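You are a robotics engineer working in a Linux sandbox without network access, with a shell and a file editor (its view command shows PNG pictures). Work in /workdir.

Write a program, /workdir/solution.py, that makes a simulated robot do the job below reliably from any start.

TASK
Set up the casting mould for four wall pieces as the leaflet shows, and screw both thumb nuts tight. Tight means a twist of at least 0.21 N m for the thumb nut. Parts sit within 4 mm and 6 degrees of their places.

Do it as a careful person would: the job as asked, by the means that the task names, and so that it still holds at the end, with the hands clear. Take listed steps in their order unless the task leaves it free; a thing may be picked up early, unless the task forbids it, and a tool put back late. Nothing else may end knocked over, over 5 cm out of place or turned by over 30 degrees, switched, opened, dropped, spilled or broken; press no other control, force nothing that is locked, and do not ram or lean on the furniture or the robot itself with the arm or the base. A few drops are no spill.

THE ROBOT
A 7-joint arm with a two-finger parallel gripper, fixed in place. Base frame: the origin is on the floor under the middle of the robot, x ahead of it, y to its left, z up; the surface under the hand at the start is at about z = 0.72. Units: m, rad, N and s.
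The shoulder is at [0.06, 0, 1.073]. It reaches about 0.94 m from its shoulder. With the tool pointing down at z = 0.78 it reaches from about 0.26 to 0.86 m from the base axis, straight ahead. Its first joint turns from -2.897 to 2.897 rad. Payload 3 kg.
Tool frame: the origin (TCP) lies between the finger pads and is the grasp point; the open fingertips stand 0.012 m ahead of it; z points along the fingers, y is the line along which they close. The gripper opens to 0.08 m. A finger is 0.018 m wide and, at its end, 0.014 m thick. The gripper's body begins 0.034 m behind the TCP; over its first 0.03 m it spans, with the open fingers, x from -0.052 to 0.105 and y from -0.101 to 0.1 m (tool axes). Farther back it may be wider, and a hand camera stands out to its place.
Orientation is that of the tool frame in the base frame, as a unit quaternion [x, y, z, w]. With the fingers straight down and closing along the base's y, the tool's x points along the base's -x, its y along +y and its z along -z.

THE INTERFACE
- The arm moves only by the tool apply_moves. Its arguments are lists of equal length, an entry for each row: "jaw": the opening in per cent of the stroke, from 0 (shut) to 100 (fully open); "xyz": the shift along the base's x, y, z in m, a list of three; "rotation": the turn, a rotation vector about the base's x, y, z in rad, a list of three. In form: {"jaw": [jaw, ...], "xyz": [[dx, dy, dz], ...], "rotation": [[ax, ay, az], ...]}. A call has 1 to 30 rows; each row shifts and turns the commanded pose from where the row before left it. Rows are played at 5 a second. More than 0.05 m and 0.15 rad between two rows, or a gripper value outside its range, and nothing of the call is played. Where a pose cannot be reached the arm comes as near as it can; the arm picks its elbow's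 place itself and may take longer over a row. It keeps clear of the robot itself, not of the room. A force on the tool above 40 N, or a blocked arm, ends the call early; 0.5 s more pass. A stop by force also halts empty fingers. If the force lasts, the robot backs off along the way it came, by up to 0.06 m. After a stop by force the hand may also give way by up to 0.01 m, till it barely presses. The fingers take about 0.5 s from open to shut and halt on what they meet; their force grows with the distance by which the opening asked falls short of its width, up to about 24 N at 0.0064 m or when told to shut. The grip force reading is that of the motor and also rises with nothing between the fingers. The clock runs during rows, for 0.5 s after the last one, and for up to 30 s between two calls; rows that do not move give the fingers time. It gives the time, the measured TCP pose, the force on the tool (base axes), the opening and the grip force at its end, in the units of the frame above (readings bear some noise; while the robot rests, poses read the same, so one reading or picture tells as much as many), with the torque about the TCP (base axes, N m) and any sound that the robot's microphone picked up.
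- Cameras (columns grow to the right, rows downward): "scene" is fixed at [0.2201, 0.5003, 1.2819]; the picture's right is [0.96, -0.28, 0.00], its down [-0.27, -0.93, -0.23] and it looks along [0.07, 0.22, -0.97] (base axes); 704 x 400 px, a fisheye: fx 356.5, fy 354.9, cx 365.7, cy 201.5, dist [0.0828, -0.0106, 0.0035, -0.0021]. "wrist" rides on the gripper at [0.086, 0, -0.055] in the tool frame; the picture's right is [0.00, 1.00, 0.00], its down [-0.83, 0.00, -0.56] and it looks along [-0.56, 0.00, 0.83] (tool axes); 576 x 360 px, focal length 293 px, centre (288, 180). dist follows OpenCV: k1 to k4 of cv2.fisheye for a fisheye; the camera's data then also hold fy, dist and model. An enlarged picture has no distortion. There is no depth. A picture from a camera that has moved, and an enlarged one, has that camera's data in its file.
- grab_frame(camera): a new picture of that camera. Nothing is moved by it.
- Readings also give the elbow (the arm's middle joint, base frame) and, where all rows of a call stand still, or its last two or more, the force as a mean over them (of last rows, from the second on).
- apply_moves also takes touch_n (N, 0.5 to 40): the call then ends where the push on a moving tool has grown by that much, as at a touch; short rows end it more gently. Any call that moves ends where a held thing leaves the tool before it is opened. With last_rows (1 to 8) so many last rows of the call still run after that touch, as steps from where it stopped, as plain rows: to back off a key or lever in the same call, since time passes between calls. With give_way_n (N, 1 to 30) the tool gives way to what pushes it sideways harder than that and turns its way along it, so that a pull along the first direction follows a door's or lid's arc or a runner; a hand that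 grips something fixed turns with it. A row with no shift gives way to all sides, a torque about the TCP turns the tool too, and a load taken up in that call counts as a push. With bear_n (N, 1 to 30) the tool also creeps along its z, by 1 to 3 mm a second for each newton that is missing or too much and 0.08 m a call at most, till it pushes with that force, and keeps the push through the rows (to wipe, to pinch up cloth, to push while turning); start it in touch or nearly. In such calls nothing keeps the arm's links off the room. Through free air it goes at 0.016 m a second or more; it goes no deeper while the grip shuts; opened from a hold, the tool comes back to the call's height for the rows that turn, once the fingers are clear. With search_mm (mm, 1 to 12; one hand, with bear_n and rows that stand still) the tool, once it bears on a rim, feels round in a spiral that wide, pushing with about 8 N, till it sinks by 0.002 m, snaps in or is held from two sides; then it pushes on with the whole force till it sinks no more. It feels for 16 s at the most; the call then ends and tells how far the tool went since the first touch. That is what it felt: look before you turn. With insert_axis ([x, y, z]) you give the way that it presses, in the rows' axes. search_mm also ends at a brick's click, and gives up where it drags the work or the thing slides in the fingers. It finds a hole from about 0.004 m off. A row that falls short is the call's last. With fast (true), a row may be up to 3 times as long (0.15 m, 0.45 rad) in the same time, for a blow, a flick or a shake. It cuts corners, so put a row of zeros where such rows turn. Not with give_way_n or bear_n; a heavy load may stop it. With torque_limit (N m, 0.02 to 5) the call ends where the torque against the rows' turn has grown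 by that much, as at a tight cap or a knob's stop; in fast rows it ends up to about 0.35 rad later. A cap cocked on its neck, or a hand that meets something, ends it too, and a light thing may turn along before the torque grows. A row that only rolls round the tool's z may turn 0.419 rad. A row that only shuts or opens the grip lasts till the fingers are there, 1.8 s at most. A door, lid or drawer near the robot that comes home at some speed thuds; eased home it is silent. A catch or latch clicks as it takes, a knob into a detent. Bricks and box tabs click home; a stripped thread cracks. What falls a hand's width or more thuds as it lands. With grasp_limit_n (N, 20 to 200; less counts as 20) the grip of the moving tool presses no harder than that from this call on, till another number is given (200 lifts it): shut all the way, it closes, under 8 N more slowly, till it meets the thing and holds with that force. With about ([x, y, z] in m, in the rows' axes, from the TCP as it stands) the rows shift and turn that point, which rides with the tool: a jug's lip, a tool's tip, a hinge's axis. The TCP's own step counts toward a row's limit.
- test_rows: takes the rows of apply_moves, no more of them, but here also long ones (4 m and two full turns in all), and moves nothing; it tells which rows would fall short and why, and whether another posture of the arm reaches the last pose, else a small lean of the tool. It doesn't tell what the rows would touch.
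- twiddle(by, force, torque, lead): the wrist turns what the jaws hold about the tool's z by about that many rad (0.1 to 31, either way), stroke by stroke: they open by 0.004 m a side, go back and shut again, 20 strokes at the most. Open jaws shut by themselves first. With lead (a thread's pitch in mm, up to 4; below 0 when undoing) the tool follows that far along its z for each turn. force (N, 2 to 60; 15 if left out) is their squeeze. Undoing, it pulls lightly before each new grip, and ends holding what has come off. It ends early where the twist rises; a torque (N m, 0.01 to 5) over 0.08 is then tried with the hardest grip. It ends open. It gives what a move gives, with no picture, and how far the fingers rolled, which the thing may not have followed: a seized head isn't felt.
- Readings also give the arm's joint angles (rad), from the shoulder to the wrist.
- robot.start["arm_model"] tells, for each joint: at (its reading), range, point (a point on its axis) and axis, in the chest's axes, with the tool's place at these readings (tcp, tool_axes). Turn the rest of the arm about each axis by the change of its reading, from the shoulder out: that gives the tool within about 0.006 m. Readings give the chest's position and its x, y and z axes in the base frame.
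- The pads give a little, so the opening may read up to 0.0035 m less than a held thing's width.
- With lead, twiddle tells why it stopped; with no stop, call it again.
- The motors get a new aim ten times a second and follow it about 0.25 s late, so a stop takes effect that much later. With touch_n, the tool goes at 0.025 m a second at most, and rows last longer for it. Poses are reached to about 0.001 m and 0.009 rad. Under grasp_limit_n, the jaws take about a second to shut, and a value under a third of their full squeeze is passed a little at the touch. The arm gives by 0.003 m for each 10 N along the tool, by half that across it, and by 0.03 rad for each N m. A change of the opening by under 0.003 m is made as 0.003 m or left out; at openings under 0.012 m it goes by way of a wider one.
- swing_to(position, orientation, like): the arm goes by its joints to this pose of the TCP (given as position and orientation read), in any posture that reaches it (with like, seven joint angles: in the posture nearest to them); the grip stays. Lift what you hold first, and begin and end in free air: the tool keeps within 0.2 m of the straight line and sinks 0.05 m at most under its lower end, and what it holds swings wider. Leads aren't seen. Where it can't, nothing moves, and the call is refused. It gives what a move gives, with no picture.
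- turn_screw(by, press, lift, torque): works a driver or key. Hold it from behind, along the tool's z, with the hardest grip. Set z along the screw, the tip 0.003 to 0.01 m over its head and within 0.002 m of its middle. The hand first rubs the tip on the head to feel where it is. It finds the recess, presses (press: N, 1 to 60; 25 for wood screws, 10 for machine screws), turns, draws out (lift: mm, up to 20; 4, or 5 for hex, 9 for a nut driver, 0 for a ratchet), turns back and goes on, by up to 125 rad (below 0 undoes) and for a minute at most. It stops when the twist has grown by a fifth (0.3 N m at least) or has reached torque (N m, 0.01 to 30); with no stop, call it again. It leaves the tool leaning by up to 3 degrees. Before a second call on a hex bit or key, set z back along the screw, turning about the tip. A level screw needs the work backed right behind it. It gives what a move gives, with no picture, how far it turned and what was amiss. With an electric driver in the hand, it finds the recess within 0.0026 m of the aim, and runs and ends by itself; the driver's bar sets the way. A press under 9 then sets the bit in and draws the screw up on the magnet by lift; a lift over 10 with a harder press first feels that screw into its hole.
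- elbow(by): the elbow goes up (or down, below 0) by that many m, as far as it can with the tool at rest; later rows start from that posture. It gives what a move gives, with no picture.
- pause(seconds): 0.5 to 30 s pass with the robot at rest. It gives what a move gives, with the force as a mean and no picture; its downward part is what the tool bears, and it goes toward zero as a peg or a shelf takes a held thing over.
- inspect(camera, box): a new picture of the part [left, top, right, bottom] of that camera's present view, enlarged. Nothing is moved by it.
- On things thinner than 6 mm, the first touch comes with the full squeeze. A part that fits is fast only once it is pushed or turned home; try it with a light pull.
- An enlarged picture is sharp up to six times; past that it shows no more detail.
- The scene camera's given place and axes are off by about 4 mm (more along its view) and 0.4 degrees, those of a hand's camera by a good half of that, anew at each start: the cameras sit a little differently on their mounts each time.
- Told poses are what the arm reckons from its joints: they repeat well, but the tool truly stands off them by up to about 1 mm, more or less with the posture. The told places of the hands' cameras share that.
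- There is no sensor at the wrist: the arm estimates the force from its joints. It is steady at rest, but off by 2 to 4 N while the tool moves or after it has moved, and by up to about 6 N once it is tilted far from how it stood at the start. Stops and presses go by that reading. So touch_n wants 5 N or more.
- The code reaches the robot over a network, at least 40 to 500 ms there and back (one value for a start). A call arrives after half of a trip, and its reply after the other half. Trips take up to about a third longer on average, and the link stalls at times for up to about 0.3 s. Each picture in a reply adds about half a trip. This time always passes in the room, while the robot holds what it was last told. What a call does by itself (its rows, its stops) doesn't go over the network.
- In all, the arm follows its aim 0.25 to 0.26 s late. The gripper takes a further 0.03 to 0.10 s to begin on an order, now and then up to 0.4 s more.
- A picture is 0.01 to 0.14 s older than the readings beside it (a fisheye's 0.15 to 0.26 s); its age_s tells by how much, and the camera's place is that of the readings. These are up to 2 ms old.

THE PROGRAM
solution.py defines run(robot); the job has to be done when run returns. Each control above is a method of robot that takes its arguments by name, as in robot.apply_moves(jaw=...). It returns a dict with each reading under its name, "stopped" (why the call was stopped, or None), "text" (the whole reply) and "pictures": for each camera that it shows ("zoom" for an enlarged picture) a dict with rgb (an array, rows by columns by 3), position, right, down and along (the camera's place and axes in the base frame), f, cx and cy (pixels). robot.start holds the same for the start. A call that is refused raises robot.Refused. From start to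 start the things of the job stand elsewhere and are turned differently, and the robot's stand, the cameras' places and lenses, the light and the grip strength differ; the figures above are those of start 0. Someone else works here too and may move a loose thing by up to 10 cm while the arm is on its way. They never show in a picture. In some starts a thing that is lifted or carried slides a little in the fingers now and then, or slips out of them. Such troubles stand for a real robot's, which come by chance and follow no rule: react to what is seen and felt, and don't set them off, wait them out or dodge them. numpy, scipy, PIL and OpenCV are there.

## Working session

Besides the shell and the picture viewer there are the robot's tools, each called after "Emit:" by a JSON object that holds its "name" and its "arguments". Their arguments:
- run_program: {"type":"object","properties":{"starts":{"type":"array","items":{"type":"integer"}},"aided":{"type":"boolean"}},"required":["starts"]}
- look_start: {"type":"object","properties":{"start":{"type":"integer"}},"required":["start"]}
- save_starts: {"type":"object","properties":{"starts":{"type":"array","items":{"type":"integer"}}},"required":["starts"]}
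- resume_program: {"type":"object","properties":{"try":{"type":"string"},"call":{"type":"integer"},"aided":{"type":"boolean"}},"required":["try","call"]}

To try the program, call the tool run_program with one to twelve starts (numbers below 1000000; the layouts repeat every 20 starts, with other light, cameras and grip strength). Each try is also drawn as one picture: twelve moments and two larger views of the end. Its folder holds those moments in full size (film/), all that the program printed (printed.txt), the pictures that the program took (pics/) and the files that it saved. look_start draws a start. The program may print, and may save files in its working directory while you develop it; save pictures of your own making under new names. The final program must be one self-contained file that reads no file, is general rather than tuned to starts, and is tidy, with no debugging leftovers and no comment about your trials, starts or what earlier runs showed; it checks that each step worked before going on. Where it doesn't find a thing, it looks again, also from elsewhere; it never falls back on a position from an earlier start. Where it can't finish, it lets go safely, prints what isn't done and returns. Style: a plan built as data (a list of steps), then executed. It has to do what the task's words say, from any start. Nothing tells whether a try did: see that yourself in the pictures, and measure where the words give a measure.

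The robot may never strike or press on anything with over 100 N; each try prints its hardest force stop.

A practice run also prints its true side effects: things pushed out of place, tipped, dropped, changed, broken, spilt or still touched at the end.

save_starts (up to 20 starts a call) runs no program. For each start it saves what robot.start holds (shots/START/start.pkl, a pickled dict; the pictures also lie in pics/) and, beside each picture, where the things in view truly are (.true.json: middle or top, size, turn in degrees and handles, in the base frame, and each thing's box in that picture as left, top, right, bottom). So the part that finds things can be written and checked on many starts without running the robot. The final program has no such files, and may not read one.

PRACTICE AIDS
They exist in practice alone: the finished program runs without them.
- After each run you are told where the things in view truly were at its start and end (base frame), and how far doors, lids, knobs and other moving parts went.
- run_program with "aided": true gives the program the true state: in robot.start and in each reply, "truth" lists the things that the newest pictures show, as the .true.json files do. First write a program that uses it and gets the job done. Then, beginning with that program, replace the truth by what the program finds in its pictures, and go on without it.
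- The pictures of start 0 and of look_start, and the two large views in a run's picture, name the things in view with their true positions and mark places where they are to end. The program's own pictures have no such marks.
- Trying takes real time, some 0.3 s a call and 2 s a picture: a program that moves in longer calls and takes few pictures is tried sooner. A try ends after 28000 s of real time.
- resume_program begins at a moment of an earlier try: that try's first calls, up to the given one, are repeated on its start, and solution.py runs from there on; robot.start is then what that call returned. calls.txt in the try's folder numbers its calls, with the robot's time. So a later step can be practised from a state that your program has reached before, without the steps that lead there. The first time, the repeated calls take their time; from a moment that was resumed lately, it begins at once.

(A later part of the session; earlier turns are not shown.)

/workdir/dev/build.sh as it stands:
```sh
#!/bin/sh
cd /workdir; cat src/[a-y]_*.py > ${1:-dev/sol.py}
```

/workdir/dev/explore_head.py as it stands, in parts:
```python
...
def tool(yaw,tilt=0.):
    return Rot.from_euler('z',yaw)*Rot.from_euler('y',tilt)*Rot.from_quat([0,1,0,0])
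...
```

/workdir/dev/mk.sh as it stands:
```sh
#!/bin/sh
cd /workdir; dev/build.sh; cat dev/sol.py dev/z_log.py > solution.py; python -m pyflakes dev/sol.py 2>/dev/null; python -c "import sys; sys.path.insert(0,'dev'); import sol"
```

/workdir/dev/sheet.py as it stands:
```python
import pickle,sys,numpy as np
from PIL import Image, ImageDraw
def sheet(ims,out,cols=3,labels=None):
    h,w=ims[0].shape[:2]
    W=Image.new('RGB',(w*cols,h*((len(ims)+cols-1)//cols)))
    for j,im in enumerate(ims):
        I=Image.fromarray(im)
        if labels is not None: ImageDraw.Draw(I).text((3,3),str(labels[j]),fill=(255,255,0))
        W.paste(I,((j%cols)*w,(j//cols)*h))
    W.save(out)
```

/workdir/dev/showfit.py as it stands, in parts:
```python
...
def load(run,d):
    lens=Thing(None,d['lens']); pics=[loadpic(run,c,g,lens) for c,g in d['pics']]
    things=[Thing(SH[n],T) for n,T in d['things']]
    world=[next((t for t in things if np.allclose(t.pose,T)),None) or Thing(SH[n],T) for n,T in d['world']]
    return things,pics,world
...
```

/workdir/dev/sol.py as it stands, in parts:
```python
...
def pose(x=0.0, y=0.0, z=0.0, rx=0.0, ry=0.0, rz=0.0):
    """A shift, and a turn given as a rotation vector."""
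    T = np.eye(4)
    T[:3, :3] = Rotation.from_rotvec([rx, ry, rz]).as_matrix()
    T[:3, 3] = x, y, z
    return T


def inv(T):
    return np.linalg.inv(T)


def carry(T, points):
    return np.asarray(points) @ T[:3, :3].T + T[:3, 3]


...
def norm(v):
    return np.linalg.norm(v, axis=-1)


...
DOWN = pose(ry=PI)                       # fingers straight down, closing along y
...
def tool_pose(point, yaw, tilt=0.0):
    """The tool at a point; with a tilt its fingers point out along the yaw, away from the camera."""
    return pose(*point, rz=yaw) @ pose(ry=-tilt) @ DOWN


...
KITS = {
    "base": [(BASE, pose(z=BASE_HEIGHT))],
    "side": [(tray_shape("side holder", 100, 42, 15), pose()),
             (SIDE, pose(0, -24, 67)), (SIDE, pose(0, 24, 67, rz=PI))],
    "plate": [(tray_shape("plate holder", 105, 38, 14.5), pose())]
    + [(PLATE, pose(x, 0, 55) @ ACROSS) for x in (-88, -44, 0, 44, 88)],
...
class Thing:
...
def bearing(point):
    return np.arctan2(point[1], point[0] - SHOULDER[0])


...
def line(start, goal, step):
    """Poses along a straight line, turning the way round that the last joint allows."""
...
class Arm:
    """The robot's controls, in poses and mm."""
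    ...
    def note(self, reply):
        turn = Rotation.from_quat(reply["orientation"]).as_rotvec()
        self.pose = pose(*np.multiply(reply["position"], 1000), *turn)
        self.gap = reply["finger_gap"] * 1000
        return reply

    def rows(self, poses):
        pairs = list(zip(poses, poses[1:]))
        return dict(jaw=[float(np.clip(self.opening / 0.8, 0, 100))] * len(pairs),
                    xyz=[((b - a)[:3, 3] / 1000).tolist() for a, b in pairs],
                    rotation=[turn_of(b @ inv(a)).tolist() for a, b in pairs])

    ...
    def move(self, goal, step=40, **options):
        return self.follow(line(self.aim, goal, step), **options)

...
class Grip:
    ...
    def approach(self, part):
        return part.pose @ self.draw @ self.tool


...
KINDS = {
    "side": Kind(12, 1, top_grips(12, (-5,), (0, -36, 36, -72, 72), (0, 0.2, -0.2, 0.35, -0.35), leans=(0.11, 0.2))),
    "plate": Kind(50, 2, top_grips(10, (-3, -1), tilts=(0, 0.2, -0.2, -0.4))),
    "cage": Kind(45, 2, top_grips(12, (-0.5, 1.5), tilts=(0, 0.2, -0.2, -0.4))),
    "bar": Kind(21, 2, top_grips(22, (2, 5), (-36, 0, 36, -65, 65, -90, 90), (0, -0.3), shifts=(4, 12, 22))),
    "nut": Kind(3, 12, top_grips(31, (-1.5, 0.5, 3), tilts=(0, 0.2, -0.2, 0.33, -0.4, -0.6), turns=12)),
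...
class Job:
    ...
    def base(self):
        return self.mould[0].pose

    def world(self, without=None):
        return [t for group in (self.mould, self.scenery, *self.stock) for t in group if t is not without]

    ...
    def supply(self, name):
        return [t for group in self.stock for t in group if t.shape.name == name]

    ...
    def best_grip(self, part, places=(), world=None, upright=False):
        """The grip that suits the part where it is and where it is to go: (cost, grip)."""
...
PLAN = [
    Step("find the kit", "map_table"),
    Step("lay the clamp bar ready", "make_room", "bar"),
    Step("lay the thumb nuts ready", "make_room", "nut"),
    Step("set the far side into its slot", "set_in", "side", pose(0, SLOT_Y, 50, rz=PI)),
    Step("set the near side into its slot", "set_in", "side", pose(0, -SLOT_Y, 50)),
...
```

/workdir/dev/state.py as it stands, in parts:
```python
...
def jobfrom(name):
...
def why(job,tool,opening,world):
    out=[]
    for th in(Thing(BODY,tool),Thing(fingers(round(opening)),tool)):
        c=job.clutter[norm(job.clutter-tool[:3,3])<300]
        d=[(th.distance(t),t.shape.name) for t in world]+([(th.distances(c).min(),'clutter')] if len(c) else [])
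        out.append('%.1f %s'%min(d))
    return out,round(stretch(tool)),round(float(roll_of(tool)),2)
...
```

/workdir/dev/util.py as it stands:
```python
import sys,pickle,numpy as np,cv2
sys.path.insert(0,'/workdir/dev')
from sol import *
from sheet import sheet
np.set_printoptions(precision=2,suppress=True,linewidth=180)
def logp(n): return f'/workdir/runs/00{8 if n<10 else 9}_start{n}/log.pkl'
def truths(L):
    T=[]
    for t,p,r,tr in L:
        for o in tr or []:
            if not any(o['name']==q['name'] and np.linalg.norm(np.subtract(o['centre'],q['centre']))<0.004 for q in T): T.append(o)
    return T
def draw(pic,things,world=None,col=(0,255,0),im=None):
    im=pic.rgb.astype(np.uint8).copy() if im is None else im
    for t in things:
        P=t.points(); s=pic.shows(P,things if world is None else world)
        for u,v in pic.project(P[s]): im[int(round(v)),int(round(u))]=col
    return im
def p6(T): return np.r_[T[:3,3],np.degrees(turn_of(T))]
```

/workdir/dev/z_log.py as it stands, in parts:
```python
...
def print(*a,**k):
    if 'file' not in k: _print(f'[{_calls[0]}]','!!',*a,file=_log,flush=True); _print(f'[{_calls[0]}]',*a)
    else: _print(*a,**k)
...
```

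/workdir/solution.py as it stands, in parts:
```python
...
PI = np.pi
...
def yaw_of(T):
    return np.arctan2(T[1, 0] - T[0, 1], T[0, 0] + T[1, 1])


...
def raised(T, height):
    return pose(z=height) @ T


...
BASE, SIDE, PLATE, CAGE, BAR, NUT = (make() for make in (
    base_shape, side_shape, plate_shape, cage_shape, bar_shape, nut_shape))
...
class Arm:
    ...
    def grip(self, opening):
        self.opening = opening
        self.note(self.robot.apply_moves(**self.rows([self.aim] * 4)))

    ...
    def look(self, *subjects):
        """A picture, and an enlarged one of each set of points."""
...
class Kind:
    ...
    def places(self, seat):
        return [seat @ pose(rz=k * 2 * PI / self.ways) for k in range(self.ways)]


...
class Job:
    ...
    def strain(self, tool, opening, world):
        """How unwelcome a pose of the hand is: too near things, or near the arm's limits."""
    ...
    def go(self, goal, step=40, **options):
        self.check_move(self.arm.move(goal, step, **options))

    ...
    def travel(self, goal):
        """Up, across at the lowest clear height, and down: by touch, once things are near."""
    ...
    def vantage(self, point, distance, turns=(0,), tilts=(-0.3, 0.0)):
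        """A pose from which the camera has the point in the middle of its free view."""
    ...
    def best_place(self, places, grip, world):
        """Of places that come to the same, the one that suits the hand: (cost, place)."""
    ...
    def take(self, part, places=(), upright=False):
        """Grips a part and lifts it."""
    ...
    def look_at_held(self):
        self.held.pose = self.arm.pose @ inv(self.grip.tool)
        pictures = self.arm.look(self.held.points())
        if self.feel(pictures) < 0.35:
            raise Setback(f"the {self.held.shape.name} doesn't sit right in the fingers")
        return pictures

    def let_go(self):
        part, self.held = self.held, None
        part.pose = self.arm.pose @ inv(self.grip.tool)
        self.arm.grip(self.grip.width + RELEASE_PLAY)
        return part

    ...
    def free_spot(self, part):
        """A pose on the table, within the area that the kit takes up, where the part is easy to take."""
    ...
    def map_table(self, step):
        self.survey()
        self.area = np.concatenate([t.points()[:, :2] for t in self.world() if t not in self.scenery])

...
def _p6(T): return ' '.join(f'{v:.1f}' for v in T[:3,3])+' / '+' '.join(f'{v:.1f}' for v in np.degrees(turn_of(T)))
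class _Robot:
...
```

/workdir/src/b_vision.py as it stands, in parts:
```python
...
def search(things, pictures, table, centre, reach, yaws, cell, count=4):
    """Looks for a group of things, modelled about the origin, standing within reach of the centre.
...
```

View /tmp/s.png

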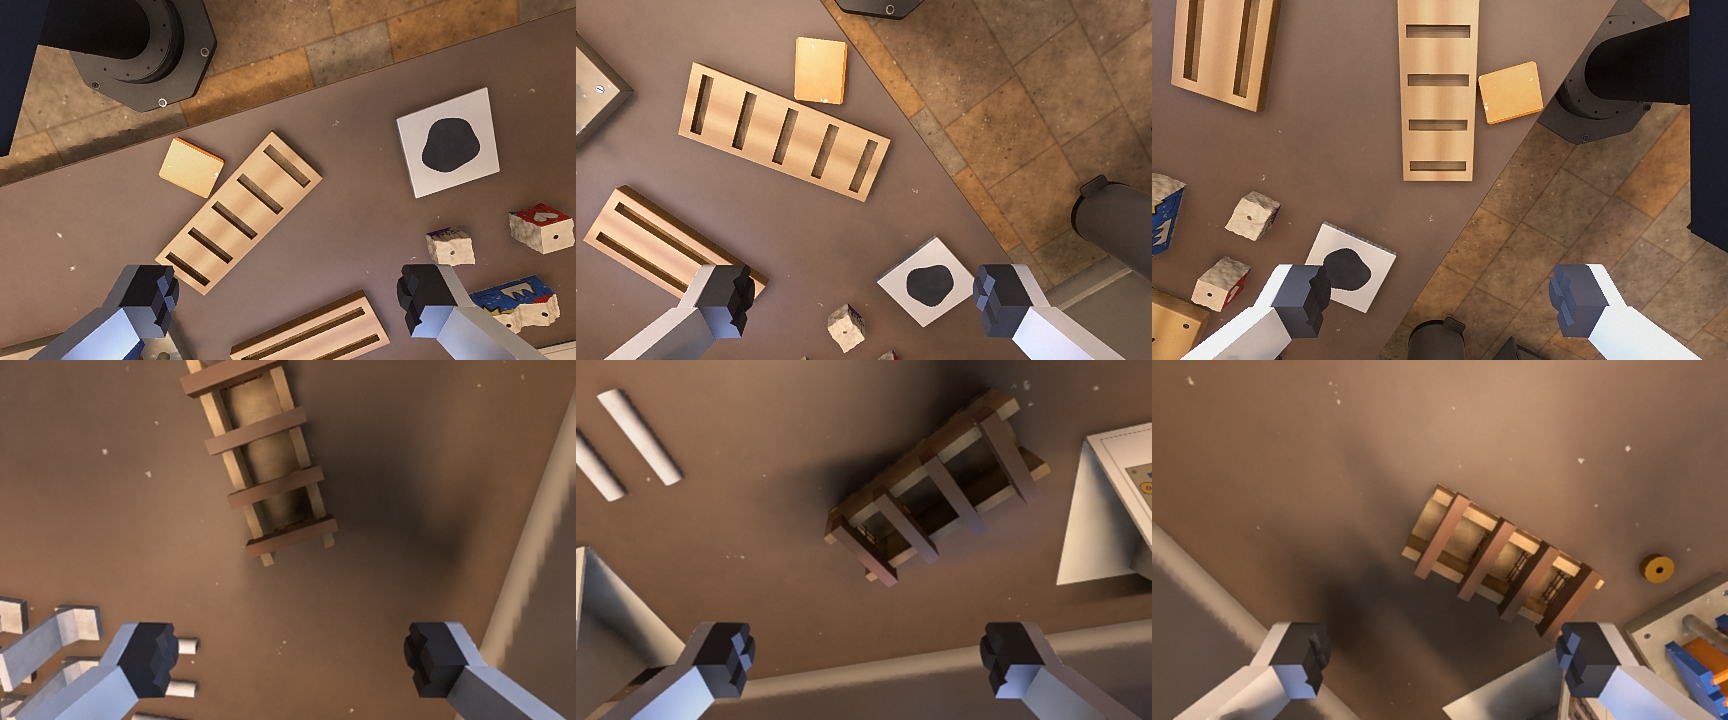

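```bash
cd /workdir && python -c "import cv2,scipy,numpy;print(cv2.__version__,scipy.__version__,numpy.__version__,hasattr(cv2,'createLineSegmentDetector'))"; for r in runs/016_* runs/017_*; do echo "== $r"; awk '/STEP set the far side/{f=1} /STEP set plate 1/{f=0} f&&/ feel | lower |best_grip side.*XX/' $r/log.txt | awk '{ if($2=="feel") printf "  [%s %s %s / %s %s %s]", $6,$7,$8,$10,$11,$12; else printf " short %s\n",$6}'; done | cut -c1-200 | head -90
```

```text
4.12.0 1.16.1 2.3.5 True
== runs/016_start12
 short 0.97
  [-0.6 -0.4 -4.8 / 0.2 0.1 0.2] short 0.7
 short 0.51
  [-4.0 0.1 -7.9 / 8.6 -0.3 179.1] short 0.96
  [0.5 0.6 -5.5 / 1.1 -0.3 179.9] short 0.95
  [0.6 0.5 -5.4 / 0.8 -0.1 179.9] short 0.5
== runs/016_start4
 short 0.97
  [-0.3 0.2 -6.1 / -0.0 -0.2 179.9] short 0.6
 short 1.00
  [-0.1 -0.2 -6.1 / -0.0 -19.7 -0.0] short 0.4
== runs/016_start5
 short 0.97
  [0.6 0.2 -4.8 / -0.1 -0.1 0.0] short 0.3
 short 0.98
  [-36.1 -0.1 -5.4 / 0.2 0.1 179.9] short 0.0
== runs/016_start7
 short 0.94
  [-0.7 -0.2 -5.5 / 0.2 0.1 -0.1] short 0.3
 short 0.99
  [-0.2 -0.1 -5.8 / -0.9 -0.4 179.9] short 5.9
 short 0.96
  [-0.3 0.1 -6.2 / 7.0 0.6 -179.8] short 0.98
  [-0.4 0.1 -6.2 / 6.8 0.7 -179.8] short 0.1
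== runs/016_start8
 short 0.97
  [0.1 0.1 -5.2 / 0.2 -0.1 0.1] short 0.2
 short 0.97
  [0.1 -0.1 -4.9 / 0.1 -0.5 179.8] short -0.3
== runs/016_start9
 short 0.97
  [-0.1 0.1 -5.6 / 0.0 0.0 -0.1] short 0.0
 short 0.98
  [-0.5 -0.0 -5.2 / -0.1 0.2 179.9] short 0.2
== runs/017_start10
 short 0.98
 short 0.98
 short 0.98
  [-0.5 0.0 -4.7 / 0.0 0.4 -179.9] short 0.6
 short 0.99
 short 0.99
 short 0.99
  [-0.2 -0.1 -5.0 / 0.2 0.5 -0.0] short 0.1
== runs/017_start11
 short 0.99
 short 0.99
 short 0.99
  [-0.3 -0.2 -2.8 / 0.2 0.0 -180.0] short -0.2
 short 0.98
 short 0.98
 short 0.98
  [0.8 0.2 -5.0 / 0.2 -0.0 0.1] short -0.2
== runs/017_start13
 short 0.97
 short 0.97
 short 0.97
  [0.3 -0.0 -4.7 / -0.1 -0.1 -0.2] short 0.3
 short 0.98
 short 0.98
 short 0.98
  [0.1 -0.1 -5.1 / 0.2 -0.3 179.9] short 0.7
== runs/017_start14
 short 0.97
 short 0.97
 short 0.97
  [-0.5 -0.0 -5.3 / 0.0 -0.1 -0.0] short 0.1
 short 0.95
 short 0.95
 short 0.95
  [0.2 0.1 -5.1 / 0.1 -0.1 -179.8] short 0.8
== runs/017_start15
 short 0.98
 short 0.98
 short 0.98
  [-0.8 0.0 -5.2 / 0.0 -0.1 -0.0] short 0.9
 short 0.96
 short 0.96
 short 0.96
  [0.6 0.0 -5.5 / 0.1 -0.2 -180.0] short 0.2
== runs/017_start16
== runs/017_start17
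 short 0.99
 short 0.99
 short 0.99
  [-0.1 -0.0 -5.7 / 0.0 -0.0 -0.1] short 6.8
 short 0.98
 short 0.98
 short 0.98
  [0.0 0.0 -5.6 / 0.0 2.9 -0.1] short 0.97
```

```bash
cd /workdir && python - <<'E'
import sys; sys.path.insert(0,'dev')
from state import *
job,pics=jobfrom('017_start18')
for st in PLAN:
    if st.action=='set_in' and st.part!='bar' and not(st.part=='cage' and st.seat[0,3]>50): job.mould.append(Thing(KITS[st.part][-1][0],job.base@st.seat))
for p in job.supply('cage'):
    print(p6(inv(job.base)@p.pose),job.best_grip(p)[0])
p=min(job.supply('cage'),key=lambda p:norm((p.pose-job.base)[:3,3]))
for g in KINDS['cage'].grips[:16]: print(p6(g.tool@DOWN),why(job,g.approach(p),g.opening,job.world(p)))
import pickle
d=pickle.load(open(glob.glob('/workdir/shots/0/start.pkl')[0],'rb')) if glob.glob('/workdir/shots/0/start.pkl') else None
print(d and d['arm_model']); print(d and d.keys())
E
tail -30 runs/017_start16/log.txt | cut -c1-330
```

```text
[345.43   9.54  48.     0.    -0.   -87.41] 0.005129094580102685
[297.48   7.37  48.     0.    -0.   -87.41] 0.007734684373552999
[249.52   5.21  48.     0.    -0.   -87.41] 0.01111662638011295
[201.57   3.04  48.     0.    -0.   -87.41] inf
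[ 0.   0.  -0.5  0.  -0.   0. ] (['-3.5 base', '12.7 cage'], 463, 2.59)
[  0.    0.   -0.5   0.   -0.  180. ] (['-3.5 base', '12.7 cage'], 463, -0.55)
[ 0.   0.   1.5  0.  -0.   0. ] (['-1.5 base', '13.7 cage'], 463, 2.59)
[  0.    0.    1.5   0.   -0.  180. ] (['-1.5 base', '13.7 cage'], 463, -0.55)
[  0.     0.    -0.5    0.   -11.46   0.  ] (['-3.7 base', '12.0 cage'], 502, 2.59)
[  0.     0.    -0.5   17.97  -0.   179.1 ] (['-3.2 base', '12.0 cage'], 430, -0.55)
[ 0.    0.   -0.5   0.   11.46  0.  ] (['-3.2 base', '12.0 cage'], 430, 2.59)
[  0.     0.    -0.5  -17.97   0.   179.1 ] (['-3.7 base', '12.0 cage'], 502, -0.55)
[  0.     0.     1.5    0.   -11.46   0.  ] (['-1.8 base', '12.7 cage'], 502, 2.59)
[  0.     0.     1.5   17.97  -0.   179.1 ] (['-1.2 base', '12.7 cage'], 430, -0.55)
[ 0.    0.    1.5   0.   11.46  0.  ] (['-1.2 base', '12.7 cage'], 430, 2.59)
[  0.     0.     1.5  -17.97   0.   179.1 ] (['-1.8 base', '12.7 cage'], 502, -0.55)
[ 0.   0.  -0.5  0.  -0.   0. ] (['-3.5 base', '16.0 cage'], 463, 2.59)
[  0.    0.   -0.5   0.   -0.  180. ] (['-3.5 base', '16.0 cage'], 463, -0.55)
[ 0.    0.   -0.5   0.   22.92  0.  ] (['-1.4 base', '10.9 cage'], 406, 2.59)
[  0.     0.    -0.5  -35.76   0.   176.41] (['-2.4 base', '10.9 cage'], 545, -0.55)
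{'at': [1.16867, -0.26424, 0.38415, 2.51886, 0.12828, 0.87249, 1.4577], 'range': [[-2.86234, 2.86234], [-1.72788, 1.72788], [-2.86234, 2.86234], [0.10472, 3.03687], [-2.86234, 2.86234], [-0.57596, 3.12414], [-3.64774, 2.07694]], 'point': [[0.06, 0.0, 0.0], [0.06, 0.0, 0.0], [0.0277, -0.0759, 0.305], [0.0281, 0.0041, 0.325], [0.0567, 0.3498, 0.1408], [0.0567, 0.3498, 0.1408], [0.0666, 0.4373, 0.0338]], 'axis': [[0.0, 0.0, 1.0], [-0.9202, 0.3914, 0.0], [-0.1022, -0.2403, 0.9653], [-0.9947, 0.03, -0.0979], [0.0862, 0.7611, -0.6429], [-0.9936, 0.1126, 0.0001], [-0.0001, 0.0, -1.0]], 'slides': [False, False, False, False, False, False, False], 'tcp': [0.0666, 0.4372, -0.0662], 'tool_axes': [[-1.0, -0.0002, 0.0001], [-0.0002, 1.0, 0.0], [-0.0001, 0.0, -1.0]]}
dict_keys(['stopped', 'text', 'clock', 'position', 'orientation', 'wrist_force', 'torque', 'finger_gap', 'grasp_force', 'joint angles', 'elbow', 'chest position', 'chest axes', 'pictures', 'arm_model'])
[51]   best_grip nut inf  (0.5s)
[51]   best_grip nut 1.10 0.0 0.0 0.5 / 0.0 -0.0 0.0 draw 0 open 43 (0.4s)
[51]   best_grip nut 0.74 0.0 0.0 -1.5 / 0.0 -0.0 0.0 draw 0 open 43 (0.3s)
[51]   best_grip nut 0.67 0.0 0.0 -1.5 / 0.0 -0.0 60.0 draw 0 open 43 (0.3s)
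[51]   best_grip nut 0.60 0.0 0.0 -1.5 / 0.0 -0.0 60.0 draw 0 open 43 (0.3s)
[51]   best_grip nut 0.36 0.0 0.0 -1.5 / 0.0 -0.0 180.0 draw 0 open 43 (0.2s)
[51]   free_spot 180.0 -0.0 -4.0 / 0.0 0.0 0.0 (3.3s)
[51]   best_grip nut 1.85 0.0 0.0 3.0 / 0.0 -11.5 0.0 draw 0 open 43 (3.0s)
[52]     apply_moves 15  t144.1 [0.5219, 0.4566, 1.091] F [0.1, -1.8, 0.0] T [0.03, 0.03, -0.14] gap 0.043 0.1 out of reach, approached as far as the arm can: row 3 (row 3: joint 1 at its end (1 is at the shoulder); short by 0.031 m and 0.017 rad)
[52] !! lay the thumb nuts ready: a move was stopped: the pose is out of reach
[53]     apply_moves 7  t145.5 [0.523, 0.4558, 1.1051] F [-0.2, -1.2, -0.9] T [0.0, -0.14, -0.09] gap 0.043 0.1 out of reach, approached as far as the arm can: row 3 (row 3: joint 1 at its end (1 is at the shoulder); short by 0.006 m and 0.0 rad)
[53]   best_grip nut 0.56 0.0 0.0 -1.5 / -0.0 -0.0 -150.0 draw 0 open 43 (0.1s)
[53]   best_grip nut 0.56 0.0 0.0 -1.5 / -0.0 -0.0 -150.0 draw 0 open 43 (0.1s)
[53]   best_grip nut inf  (0.4s)
[53]   best_grip nut 1.52 0.0 0.0 3.0 / -6.0 10.4 59.8 draw 0 open 43 (0.7s)
[53]   best_grip nut inf  (0.5s)
[53]   best_grip nut inf  (0.5s)
[53]   best_grip nut inf  (0.5s)
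[53]   best_grip nut 1.10 0.0 0.0 0.5 / 0.0 -0.0 0.0 draw 0 open 43 (0.3s)
[53]   best_grip nut 0.74 0.0 0.0 -1.5 / 0.0 -0.0 0.0 draw 0 open 43 (0.3s)
[53]   best_grip nut 0.67 0.0 0.0 -1.5 / 0.0 -0.0 60.0 draw 0 open 43 (0.3s)
[53]   best_grip nut 0.60 0.0 0.0 -1.5 / 0.0 -0.0 60.0 draw 0 open 43 (0.3s)
[53]   best_grip nut 0.36 0.0 0.0 -1.5 / 0.0 -0.0 180.0 draw 0 open 43 (0.2s)
[53]   free_spot 180.0 -0.0 -4.0 / 0.0 0.0 0.0 (2.9s)
[53]   best_grip nut 1.85 0.0 0.0 3.0 / 0.0 -11.5 0.0 draw 0 open 43 (2.9s)
[54]     apply_moves 15  t154.2 [0.5235, 0.4566, 1.1034] F [1.0, -1.4, 0.7] T [0.15, 0.05, -0.02] gap 0.043 0.0 out of reach, approached as far as the arm can: row 3 (row 3: joint 1 at its end (1 is at the shoulder); short by 0.034 m and 0.017 rad)
[54] !! lay the thumb nuts ready: a move was stopped: the pose is out of reach
[55]     apply_moves 7  t155.6 [0.5246, 0.4557, 1.117] F [-0.9, -1.8, -1.3] T [0.13, -0.3, -0.15] gap 0.043 0.0 out of reach, approached as far as the arm can: row 3 (row 3: joint 1 at its end (1 is at the shoulder); short by 0.006 m and 0.0 rad)
[55] !! Stopped, as 6 goes have failed. Not done: lay the thumb nuts ready; set the far side into its slot; set the near side into its slot; set plate 1 into its grooves; set plate 2 into its grooves; set plate 3 into its grooves; set plate 4 into its grooves; set plate 5 into its grooves; hang cage 1 in its notches; hang cage 2
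[55] real 314.17619347572327 cpu 70.538092628
```

```bash
cd /workdir && sed -n 1,60p runs/017_start16/log.txt | grep -v "  fit\|best_grip" | cut -c1-200 | head -40; cat > /tmp/probe.py <<'E'

def run(robot):
    r=robot.start
    print(r['joint angles'],r['position'],r['orientation'],r['elbow'], 'arm_model' in r)
    arm=Arm(robot)
    goal=tool_pose((600,400,800),bearing([600,400]),0)
    t=robot.test_rows(**arm.rows(line(arm.aim,goal,40)))
    print(t.keys(),t['text'])
    t=robot.test_rows(**arm.rows([arm.aim,tool_pose((1600,400,800),bearing([600,400]),0)]))
    print(t['text'],t['stopped'])
    t=robot.test_rows(**arm.rows([arm.aim,tool_pose((150,40,800),bearing([600,400]),0)]))
    print(t['text'])
    try:
        b=bearing(arm.pose[:3,3])
        r=robot.swing_to(position=r['position'],orientation=r['orientation'],like=[b,0.2,0,1.9,0,1.5,0.8])
        print(r['text'])
    except robot.Refused as e: print('refused',e)
    arm=Arm(robot); arm.note(r); arm.aim=arm.pose
    for p,tilt,yaw in (((500,200,950),0,0),((400,0,950),0,0),((400,0,950),0.6,0),((400,0,950),0.6,1.5),((400,0,950),-0.6,0),((600,0,950),0,0),((600,0,950),0,2.5),((330,0,950),0,2.5),((330,0,950),0,-1.5)):
        print(arm.move(tool_pose(p,bearing(p)+yaw,tilt)))
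        r=robot.pause(seconds=0.5); print(p,tilt,yaw,r['joint angles'],r['elbow'])
    print(robot.elbow(by=0.2)['text'])
E
dev/build.sh; cat dev/sol.py /tmp/probe.py > solution.py
```

```text
[0] STEP find the kit
[1]     apply_moves 3  t1.3 [0.2707, 0.4701, 1.0999] F [0.6, -1.2, -0.1] T [0.06, -0.02, 0.04] gap 0.0801 0.1 
[2]     apply_moves 13  t4.7 [0.446, 0.2233, 1.1521] F [0.5, -0.8, 0.8] T [-0.01, -0.01, -0.04] gap 0.0801 0.0 
[4]     apply_moves 15  t9.9 [0.3747, 0.535, 0.941] F [1.6, -1.2, 1.8] T [-0.11, 0.08, -0.02] gap 0.0801 0.1 
[8]     apply_moves 9  t13.9 [0.2846, 0.5494, 0.9376] F [1.4, -1.4, 1.4] T [0.09, -0.11, 0.03] gap 0.0801 0.1 
[12]     apply_moves 15  t19.1 [0.3131, 0.4941, 0.9371] F [0.1, -1.7, 0.5] T [-0.03, -0.09, 0.0] gap 0.0801 0.1 
[16]     apply_moves 15  t24.4 [0.3738, 0.5041, 0.9377] F [-0.3, -2.4, 1.3] T [0.09, -0.13, -0.1] gap 0.0801 0.1 
[20]     apply_moves 9  t28.4 [0.3092, 0.5691, 0.9414] F [-0.2, -1.1, -1.6] T [0.02, -0.17, -0.19] gap 0.0801 0.0 
[24]     apply_moves 19  t35.3 [-0.1245, 0.359, 1.1596] F [1.4, 0.1, -0.9] T [-0.17, -0.09, -0.18] gap 0.0801 0.0 
[26]     apply_moves 10  t38.6 [-0.0885, 0.5485, 1.1462] F [0.9, -0.6, -0.7] T [0.04, 0.12, -0.17] gap 0.0801 0.1 
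[28]     apply_moves 10  t41.9 [0.0387, 0.4032, 1.1592] F [0.7, 0.9, 0.6] T [0.02, -0.13, 0.02] gap 0.0801 0.0 
[30]     apply_moves 10  t45.2 [0.1493, 0.5612, 1.1464] F [1.5, -0.8, -0.9] T [-0.26, 0.01, -0.21] gap 0.0801 0.1 
[32]     apply_moves 10  t48.5 [0.2047, 0.3764, 1.1592] F [-0.3, -1.6, 1.6] T [0.04, -0.06, -0.01] gap 0.0801 0.1 
[34]     apply_moves 10  t51.9 [0.3706, 0.4762, 1.1465] F [1.9, -0.5, 2.3] T [-0.01, 0.24, 0.01] gap 0.0801 0.1 
[36]     apply_moves 10  t55.1 [0.3468, 0.2845, 1.1596] F [0.0, -2.6, -1.0] T [0.14, -0.07, -0.13] gap 0.0801 0.1 
[38]     apply_moves 10  t58.5 [0.5382, 0.3067, 1.1468] F [1.2, 0.3, 1.7] T [-0.15, -0.09, 0.11] gap 0.0801 0.0 
[40]     apply_moves 10  t62.1 [0.4375, 0.1408, 1.1595] F [0.7, -1.4, 0.7] T [-0.07, -0.19, 0.03] gap 0.0801 0.1 
[42]     apply_moves 10  t65.4 [0.6213, 0.0831, 1.1468] F [1.0, -0.5, 1.4] T [-0.11, -0.09, -0.1] gap 0.0801 0.1 
[43]   calibrate 339.6 537.7 740.0 / 0.0 0.0 -45.0 lens -0.7 0.4 3.6 / -0.0 -0.0 0.1 (6.0s)
[43] STEP lay the clamp bar ready
[43] STEP lay the thumb nuts ready
```

Emit:
{"name": "resume_program", "arguments": {"try": "017_start16", "call": 51}}

```text
start 16: the program ran to its end; ended at 189 s after 24 calls; force stops 0; side effects: none; picture: runs/018_start16/film.png
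truly, at the start (base frame, m): mould side middle [0.15, 0.745, 0.756], turned -40.0 degrees; mould side middle [0.181, 0.782, 0.756], turned 140.0 degrees; mould plate middle [-0.014, 0.609, 0.75], turned -37.0 degrees; mould plate middle [0.021, 0.583, 0.75], turned -37.0 degrees; mould plate middle [0.056, 0.556, 0.75], turned -37.0 degrees; mould plate middle [0.091, 0.53, 0.75], turned -37.0 degrees; mould plate middle [0.127, 0.504, 0.75], turned -37.0 degrees; wire cage middle [0.572, 0.419, 0.758], turned -48.0 degrees; wire cage middle [0.604, 0.383, 0.758], turned -48.0 degrees; wire cage middle [0.636, 0.347, 0.758], turned -48.0 degrees; wire cage middle [0.668, 0.311, 0.758], turned -48.0 degrees; clamp bar middle [0.303, 0.365, 0.726], turned -53.0 degrees; thumb nut middle [0.449, 0.129, 0.728], turned 75.0 degrees; thumb nut middle [0.5, 0.525, 0.728], turned -45.0 degrees; plate holder middle [0.056, 0.556, 0.727], turned -37.0 degrees; leaflet middle [0.569, 0.672, 0.853], turned -46.0 degrees
truly, at the end (base frame, m): mould side middle [0.15, 0.745, 0.756], turned -40.0 degrees; mould side middle [0.181, 0.782, 0.756], turned 140.0 degrees; mould plate middle [-0.014, 0.609, 0.75], turned -37.0 degrees; mould plate middle [0.021, 0.583, 0.75], turned -37.0 degrees; mould plate middle [0.056, 0.556, 0.75], turned -37.0 degrees; mould plate middle [0.091, 0.53, 0.75], turned -37.0 degrees; mould plate middle [0.127, 0.504, 0.75], turned -37.0 degrees; wire cage middle [0.572, 0.419, 0.758], turned -48.0 degrees; wire cage middle [0.604, 0.383, 0.758], turned -48.0 degrees; wire cage middle [0.636, 0.347, 0.758], turned -48.0 degrees; wire cage middle [0.668, 0.311, 0.758], turned -48.0 degrees; clamp bar middle [0.303, 0.365, 0.726], turned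 -53.0 degrees; thumb nut middle [0.449, 0.129, 0.728], turned 75.0 degrees; thumb nut middle [0.5, 0.525, 0.728], turned -45.0 degrees; orange wall segment middle [0.588, 0.052, 0.766], turned -49.0 degrees; purple wall segment middle [0.641, -0.001, 0.766], turned -49.0 degrees
[2.857, -0.866, -1.62, 1.646, -0.981, 1.443, 1.314] [0.5222, 0.4567, 1.0922] [-0.005, 0.998, 0.006, 0.058] [0.3169, 0.0112, 1.275] True
dict_keys(['stopped', 'text', 'every row is in reach', 'pictures']) every row is in reach
would fall short: row 1 (row 1: joint 1 at its end (1 is at the shoulder); short by 1.115 m and 0.646 rad; no clear posture reaches the last pose from here) None
would fall short: row 1 (row 1: the arm would meet the robot's body; short by 0.25 m and 0.244 rad; no clear posture reaches the last pose from here)
clock: 140.7
position: [0.5224, 0.457, 1.0919]
orientation: [-0.004, 0.998, 0.003, 0.058]
wrist_force: [-0.3, -1.0, 1.0]
torque: [0.02, -0.09, 0.01]
finger_gap: 0.043
grasp_force: 0.0
joint angles: [0.461, 0.265, 0.379, 1.707, -0.199, 1.11, 0.895]
elbow: [0.1869, 0.097, 1.358]
chest position: [0.0001, -0.0, 1.0729]
chest axes: [[1.0, 0.0, 0.0], [0.0, 1.0, 0.0], [0.0, 0.0, 1.0]]
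None
(500, 200, 950) 0 0 [0.19, -0.01, 0.236, 2.424, 0.012, 0.731, -0.01] [0.1322, 0.0329, 1.3899]
None
(400, 0, 950) 0 0 [-0.026, -0.445, 0.03, 2.873, 0.026, 0.714, -0.026] [-0.002, 0.0041, 1.3941]
the pose is out of reach
(400, 0, 950) 0.6 0 [-0.733, -0.916, 1.126, 3.032, 1.56, 0.611, -0.979] [-0.061, 0.2089, 1.293]
the pose is out of reach
(400, 0, 950) 0.6 1.5 [-0.958, -0.489, 0.752, 2.78, 0.97, 1.14, -2.409] [0.0511, 0.11, 1.38]
the pose is out of reach
(400, 0, 950) -0.6 0 [-1.581, -0.857, 1.503, 2.37, 0.59, 1.642, -0.618] [0.1449, 0.2338, 1.2841]
None
(600, 0, 950) 0 0 [-1.815, -0.878, 1.658, 2.128, 0.969, 1.194, -0.641] [0.2, 0.2198, 1.2691]
None
(600, 0, 950) 0 2.5 [-1.927, -0.398, 1.904, 2.222, 0.496, 0.827, -2.838] [0.1839, 0.111, 1.354]
None
(330, 0, 950) 0 2.5 [-0.873, -1.23, 1.073, 2.991, 1.033, 1.288, -3.236] [-0.0681, 0.2651, 1.2159]
None
(330, 0, 950) 0 -1.5 [-1.026, -1.473, 1.178, 2.955, 1.168, 1.552, 0.641] [-0.0361, 0.306, 1.1351]
clock: 188.5
position: [0.3307, -0.0, 0.9505]
orientation: [0.68, 0.733, 0.001, -0.002]
wrist_force: [0.6, -1.2, -0.6]
torque: [0.08, -0.15, 0.05]
finger_gap: 0.043
grasp_force: 0.1
joint angles: [-0.86, -1.171, 1.038, 2.986, 0.991, 1.26, 0.775]
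elbow: [-0.065, 0.255, 1.2351]
out of reach, approached as far as the arm can: row 1
chest position: [0.0001, -0.0, 1.0729]
chest axes: [[1.0, 0.0, 0.0], [0.0, 1.0, 0.0], [0.0, 0.0, 1.0]]
```

```bash
cd /workdir && python - <<'E'
import sys,glob,re; sys.path.insert(0,'dev')
from util import *
def P(w):
    v=[float(x) for x in w if x!='/'][:6]; return pose(*v[:3],*np.radians(v[3:]))
for run in sorted(glob.glob('runs/01[67]_*')):
    L=open(run+'/log.txt').read().split('\n'); on=False
    for l in L:
        w=l.split()
        if len(w)<3: continue
        if w[1]=='STEP': on='side' in l; name=w[4] if on else ''
        if not on: continue
        if w[1]=='calibrate': pass
        if w[1]=='feel': g=P(w[5:12])@DOWN; 
        if w[1]=='settle': st=w[2:9]
        if w[1]=='fit' and w[2]=='align': d=l.split(' d ')[1]
        if w[1]=='apply_moves': last=l
        if w[1]=='lower':
            part=inv(g); zax=part[:3,2]; bottom=carry(part,[0,0,-57])
            m=re.search(r'\] F (\[.*?\]) T (\[.*?\])',last)
            pos=eval(re.search(r't[\d.]+ (\[.*?\])',last)[1])
            print(run[5:],name,'short',w[5],'pitch %.1f'%np.degrees(np.arctan2(zax[0],-zax[2])),'bot',bottom,'settle',' '.join(st),'| base d',d,'| r %.0f'%(1000*np.hypot(*pos[:2])), m[1] if float(w[5])>2 else '',m[2] if float(w[5])>2 else '')
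E
```

```text
016_start12 far short 0.7 pitch 0.1 bot [-0.69  0.22 52.2 ] settle 0.1 0.1 0.6 / -0.1 0.0 -0.3 | base d -0.1 0.5 0.2 / 0.1 0.0 -0.0 | r 602  
016_start12 near short 0.5 pitch -0.5 bot [-0.14  0.56 51.6 ] settle -0.1 -0.1 0.2 / -0.2 0.1 0.2 | base d -0.2 0.1 -0.1 / 0.0 0.0 0.0 | r 540  
016_start4 far short 0.6 pitch -0.0 bot [ 0.3   0.31 50.9 ] settle 0.3 -0.1 0.3 / 0.2 0.2 0.0 | base d -0.1 -0.2 0.3 / 0.1 0.1 0.0 | r 752  
016_start4 near short 0.4 pitch -19.7 bot [17.06  0.2  47.95] settle -0.2 -0.3 0.1 / 0.1 -0.2 0.2 | base d 0.5 0.1 0.3 / -0.1 0.0 -0.1 | r 690  
016_start5 far short 0.3 pitch -0.1 bot [ 0.69 -0.11 52.2 ] settle -0.7 0.5 -0.0 / -0.1 0.0 0.2 | base d 0.4 -0.1 0.2 / 0.1 -0.1 -0.1 | r 707  
016_start5 near short 0.0 pitch -0.1 bot [36.21 -0.22 51.52] settle -0.3 -0.0 -0.0 / -0.0 0.0 0.1 | base d 0.8 -0.6 0.6 / -0.1 0.0 0.0 | r 652  
016_start7 far short 0.3 pitch 0.1 bot [-0.79  0.02 51.5 ] settle -0.1 0.3 -0.4 / -0.3 0.1 0.0 | base d -0.3 -0.1 -0.0 / 0.1 0.0 -0.0 | r 553  
016_start7 near short 5.9 pitch 0.6 bot [-0.31  0.13 51.2 ] settle -0.2 -0.3 -0.1 / 0.2 0.1 -0.1 | base d 0.2 -0.7 0.2 / 0.1 0.1 0.1 | r 491 [0.2, -0.8, 3.0] [0.17, 0.06, 0.04]
016_start7 near short 0.1 pitch 4.3 bot [-3.44  0.49 50.68] settle -0.1 -0.1 -0.0 / 0.1 -0.0 0.2 | base d -0.0 0.0 -0.0 / 0.0 0.0 0.0 | r 490  
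016_start8 far short 0.2 pitch -0.1 bot [ 0.19 -0.28 51.8 ] settle -0.0 -0.4 -0.5 / -0.1 0.1 0.0 | base d -0.4 -0.2 0.2 / 0.1 -0.0 0.0 | r 609  
016_start8 near short -0.3 pitch -0.1 bot [-0.04  0.19 52.1 ] settle -0.6 -0.2 -0.0 / 0.3 -0.0 -0.1 | base d -0.1 0.4 0.4 / 0.0 0.1 0.1 | r 547  
016_start9 far short 0.0 pitch -0.0 bot [-0.1 -0.1 51.4] settle -0.7 0.1 -0.5 / 0.1 0.0 0.1 | base d 0.4 -0.3 0.4 / 0.1 -0.0 -0.0 | r 654  
016_start9 near short 0.2 pitch 0.1 bot [ 0.44 -0.12 51.8 ] settle -0.3 -0.5 0.1 / -0.1 -0.2 -0.3 | base d 0.1 0.2 0.0 / 0.0 0.1 0.1 | r 592  
017_start10 far short 0.6 pitch 0.0 bot [ 0.5   0.23 52.3 ] settle 0.1 -0.6 0.2 / -0.1 -0.1 0.2 | base d -0.3 -0.2 0.3 / 0.1 0.0 -0.0 | r 751  
017_start10 near short 0.1 pitch 0.5 bot [-0.65 -0.08 52.  ] settle 0.4 -0.4 0.4 / -0.5 0.1 0.1 | base d -0.2 0.0 0.1 / 0.1 -0.1 -0.0 | r 689  
017_start11 far short -0.2 pitch 0.1 bot [ 0.18 -0.2  54.2 ] settle 0.5 -0.1 0.1 / -0.1 -0.3 -0.0 | base d 0.3 -0.3 0.5 / 0.1 0.0 -0.0 | r 702  
017_start11 near short -0.2 pitch -0.0 bot [ 0.8  -0.38 52.  ] settle 0.1 -0.3 -0.3 / 0.2 0.0 0.2 | base d -0.6 -0.5 0.6 / -0.0 -0.1 -0.0 | r 641  
017_start13 far short 0.3 pitch -0.1 bot [ 0.39  0.09 52.3 ] settle 0.3 -0.3 0.3 / -0.2 -0.1 0.2 | base d -0.4 -0.1 0.3 / 0.1 -0.0 0.0 | r 555  
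017_start13 near short 0.7 pitch -0.1 bot [ 0.02  0.07 51.9 ] settle 0.3 -0.6 0.6 / 0.1 0.1 0.1 | base d -0.6 0.3 -0.0 / 0.0 0.1 0.2 | r 494  
017_start14 far short 0.1 pitch -0.1 bot [-0.41  0.   51.7 ] settle -0.1 -0.2 0.1 / 0.1 0.0 0.0 | base d -0.1 -0.3 0.2 / 0.1 0.0 0.0 | r 552  
017_start14 near short 0.8 pitch 0.1 bot [-0.26  0.04 51.9 ] settle -0.7 0.2 1.0 / 0.2 0.1 -0.2 | base d 0.1 0.3 -0.2 / 0.0 0.1 0.1 | r 490  
017_start15 far short 0.9 pitch -0.1 bot [-0.71  0.   51.8 ] settle -0.1 0.3 0.2 / 0.0 0.0 0.2 | base d -1.3 -0.3 0.0 / 0.1 0.1 -0.0 | r 616  
017_start15 near short 0.2 pitch 0.1 bot [-0.66 -0.11 51.5 ] settle 0.1 -0.1 0.1 / -0.2 -0.1 -0.3 | base d 0.2 0.3 -0.0 / -0.0 0.0 0.1 | r 556  
017_start17 far short 6.8 pitch -0.0 bot [-0.1  0.  51.3] settle 0.1 -0.4 0.3 / 0.1 -0.2 -0.1 | base d 0.4 0.0 0.9 / 0.1 -0.1 -0.1 | r 553 [1.0, 2.0, 1.3] [-0.11, -0.25, 0.03]
017_start17 far short 0.6 pitch 2.9 bot [-2.5   0.   51.34] settle -0.2 -0.1 0.2 / 0.1 0.1 0.0 | base d 0.2 0.0 0.2 / 0.1 -0.0 0.0 | r 552  
017_start17 near short 5.6 pitch 0.4 bot [-0.15 -0.17 52.3 ] settle -0.3 -0.7 0.2 / -0.1 0.1 0.4 | base d -0.2 0.2 0.2 / 0.1 0.1 0.1 | r 491 [1.3, 1.7, 0.7] [0.05, 0.16, 0.16]
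017_start17 near short 0.3 pitch 4.0 bot [-3.32  0.17 51.59] settle 0.2 -0.4 -0.3 / 0.0 0.1 0.1 | base d 0.0 -0.1 -0.0 / 0.0 0.0 0.0 | r 491  
017_start18 far short 5.8 pitch -0.2 bot [ 0.18 -0.42 51.8 ] settle -0.7 -0.6 0.1 / 0.1 0.3 0.0 | base d -0.4 -0.2 0.3 / 0.1 -0.1 -0.0 | r 603 [-0.5, -0.8, 1.9] [-0.07, -0.16, 0.2]
017_start18 far short 0.2 pitch 3.5 bot [-2.86 -0.13 51.62] settle 0.5 -0.4 -0.1 / -0.0 -0.1 -0.1 | base d -0.3 -0.2 -0.0 / 0.1 -0.0 0.0 | r 602  
017_start18 near short 0.2 pitch -0.1 bot [-0.44 -0.16 51.3 ] settle -0.0 0.3 0.3 / 0.1 0.1 0.2 | base d 0.0 0.3 0.2 / 0.0 0.1 0.2 | r 541  
017_start19 far short 5.6 pitch 0.2 bot [ 0.22  0.11 52.3 ] settle -0.1 0.1 -0.4 / -0.1 -0.1 -0.0 | base d -0.4 -0.4 -0.1 / 0.1 0.0 -0.0 | r 603 [0.5, 0.1, 0.2] [0.09, 0.14, -0.04]
017_start19 far short 4.9 pitch 4.3 bot [-2.99  0.19 51.82] settle -0.1 -0.3 0.3 / -0.1 -0.1 -0.2 | base d 0.0 -0.1 0.2 / 0.0 0.0 0.0 | r 603 [0.1, 0.0, 0.8] [0.07, 0.12, 0.11]
017_start19 far short 0.5 pitch 7.6 bot [-5.46  0.19 51.53] settle 0.1 -0.5 0.3 / -0.1 -0.2 -0.1 | base d 0.1 0.2 -0.3 / 0.0 0.0 -0.0 | r 602  
017_start19 near short 0.2 pitch -0.2 bot [ 0.07  0.32 51.8 ] settle -0.0 0.1 0.1 / -0.1 -0.0 0.2 | base d 0.1 0.2 0.3 / -0.0 0.1 0.1 | r 541  
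017_start21 far short 0.4 pitch 0.2 bot [ 0.22  0.08 51.6 ] settle 0.0 -0.4 -0.5 / 0.1 -0.2 -0.0 | base d -0.3 -0.3 0.2 / 0.1 -0.0 -0.0 | r 701  
017_start21 near short 0.2 pitch 0.1 bot [ 0.74  0.07 51.5 ] settle 0.3 -0.3 0.1 / 0.1 -0.2 -0.1 | base d -0.1 0.1 -0.1 / 0.1 0.1 0.1 | r 639  
017_start23 far short 5.2 pitch 0.3 bot [ 0.02  0.11 53.8 ] settle -0.4 0.1 -0.0 / -0.1 0.1 -0.0 | base d 0.0 -0.1 0.4 / 0.1 0.0 -0.0 | r 616 [-1.0, -0.1, 2.6] [-0.24, -0.14, 0.17]
017_start23 far short 0.1 pitch 4.0 bot [-2.95  0.19 53.62] settle -0.3 -0.4 -0.2 / -0.2 0.1 -0.1 | base d -0.6 -0.0 0.1 / 0.0 0.0 -0.0 | r 617  
017_start23 near short 1.3 pitch 0.1 bot [-0.02  0.22 51.8 ] settle -0.2 -0.1 -0.2 / 0.1 -0.0 0.2 | base d -0.2 0.3 0.0 / -0.1 0.1 0.1 | r 556  
017_start26 far short -0.0 pitch -0.2 bot [ 0.09 -0.21 54.2 ] settle 0.1 0.5 -0.3 / 0.2 0.1 -0.1 | base d -0.7 -0.2 0.4 / 0.1 -0.0 -0.0 | r 604  
017_start26 near short -0.1 pitch 0.1 bot [-0.12  0.05 52.  ] settle 0.1 0.3 -0.1 / -0.1 0.0 0.1 | base d -0.4 0.3 0.2 / 0.0 0.1 0.1 | r 542  
```

```bash
cd /workdir && cat > dev/z_drop.py <<'E'

def run(robot):
    robot=_Robot(robot); job=Job(robot); rng=np.random.default_rng(int(abs(robot.start['position'][0])*1e4)); out=[]
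    job.map_table(None); a=job.arm
    def views(p):
        a.opening=80; a.move(raised(a.aim,max(0,job.table+250-a.aim[2,3]))); calls=[]
        for turn in(-1.2,0,1.2): job.travel(job.vantage(p,330,[turn],[-0.2])); calls.append(a.look()[0].call)
        return calls
    try:
        for n,name in enumerate(('cage','cage','plate','plate','side','cage','bar','nut','plate')):
            try:
                part=min(job.supply(name),key=lambda p:job.best_grip(p)[0]+rng.random())
                job.take(part); src=part.pose
                if n==0:
                    spot=job.free_spot(Thing(NUT,job.base@pose(0,-100,0)))@pose(z=59-16)
                    place=job.best_place(KINDS[name].places(spot),job.grip,job.world())[1]
                    job.look_at_held(); job.travel(raised(place,15)@job.grip.tool); print(a.move(raised(place,-6)@job.grip.tool,1.5,touch_n=8),_p6(a.pose@inv(job.grip.tool)))
                    job.let_go(); job.go(raised(a.aim,60),10); a.opening=80
                    for yaw in(yaw_of(place)+PI/2,yaw_of(place)-PI/2):
                        t=job.vantage(place[:3,3]-[0,0,30],200,[yaw-bearing(place[:3,3])],[0.3])
                        if job.strain(t,80,job.world())<20: job.travel(t); a.look(carry(place,[[-45,0,0],[45,0,-60]]))
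                    p=place[:3,3].copy()
                else:
                    if rng.random()<0.6: goal=raised(a.aim,rng.uniform(0,110))
                    else:
                        job.go(raised(a.aim,job.table+190-a.aim[2,3]),25); goal=a.aim.copy(); goal[:2,3]+=(job.base-goal)[:2,3]*rng.uniform(0.2,1)
                    rows=a.rows(line(a.aim,goal,25)+[goal]*2); rows['jaw'][-3:]=[60.0]*3; a.note(robot.apply_moves(**rows)); a.aim=a.pose
                    job.held=None; p=a.pose[:3,3].copy()
                h=p[2]-job.table; p[2]=job.table+20
                out.append(dict(name=name,at=p,height=h,src=src,calls=views(p),world=[(t.shape.name,t.pose) for t in job.world()],lens=a.lens.pose,table=job.table))
                print(name,round(h),out[-1]['calls'])
            except (Setback,Trouble) as e: print(name,e); job.held=None; a.move(raised(a.aim,40),8)
    finally: pickle.dump(out,open('drops.pkl','wb'))
E
dev/mk.sh; cat dev/z_drop.py >> solution.py
```

```text
(no output)
```

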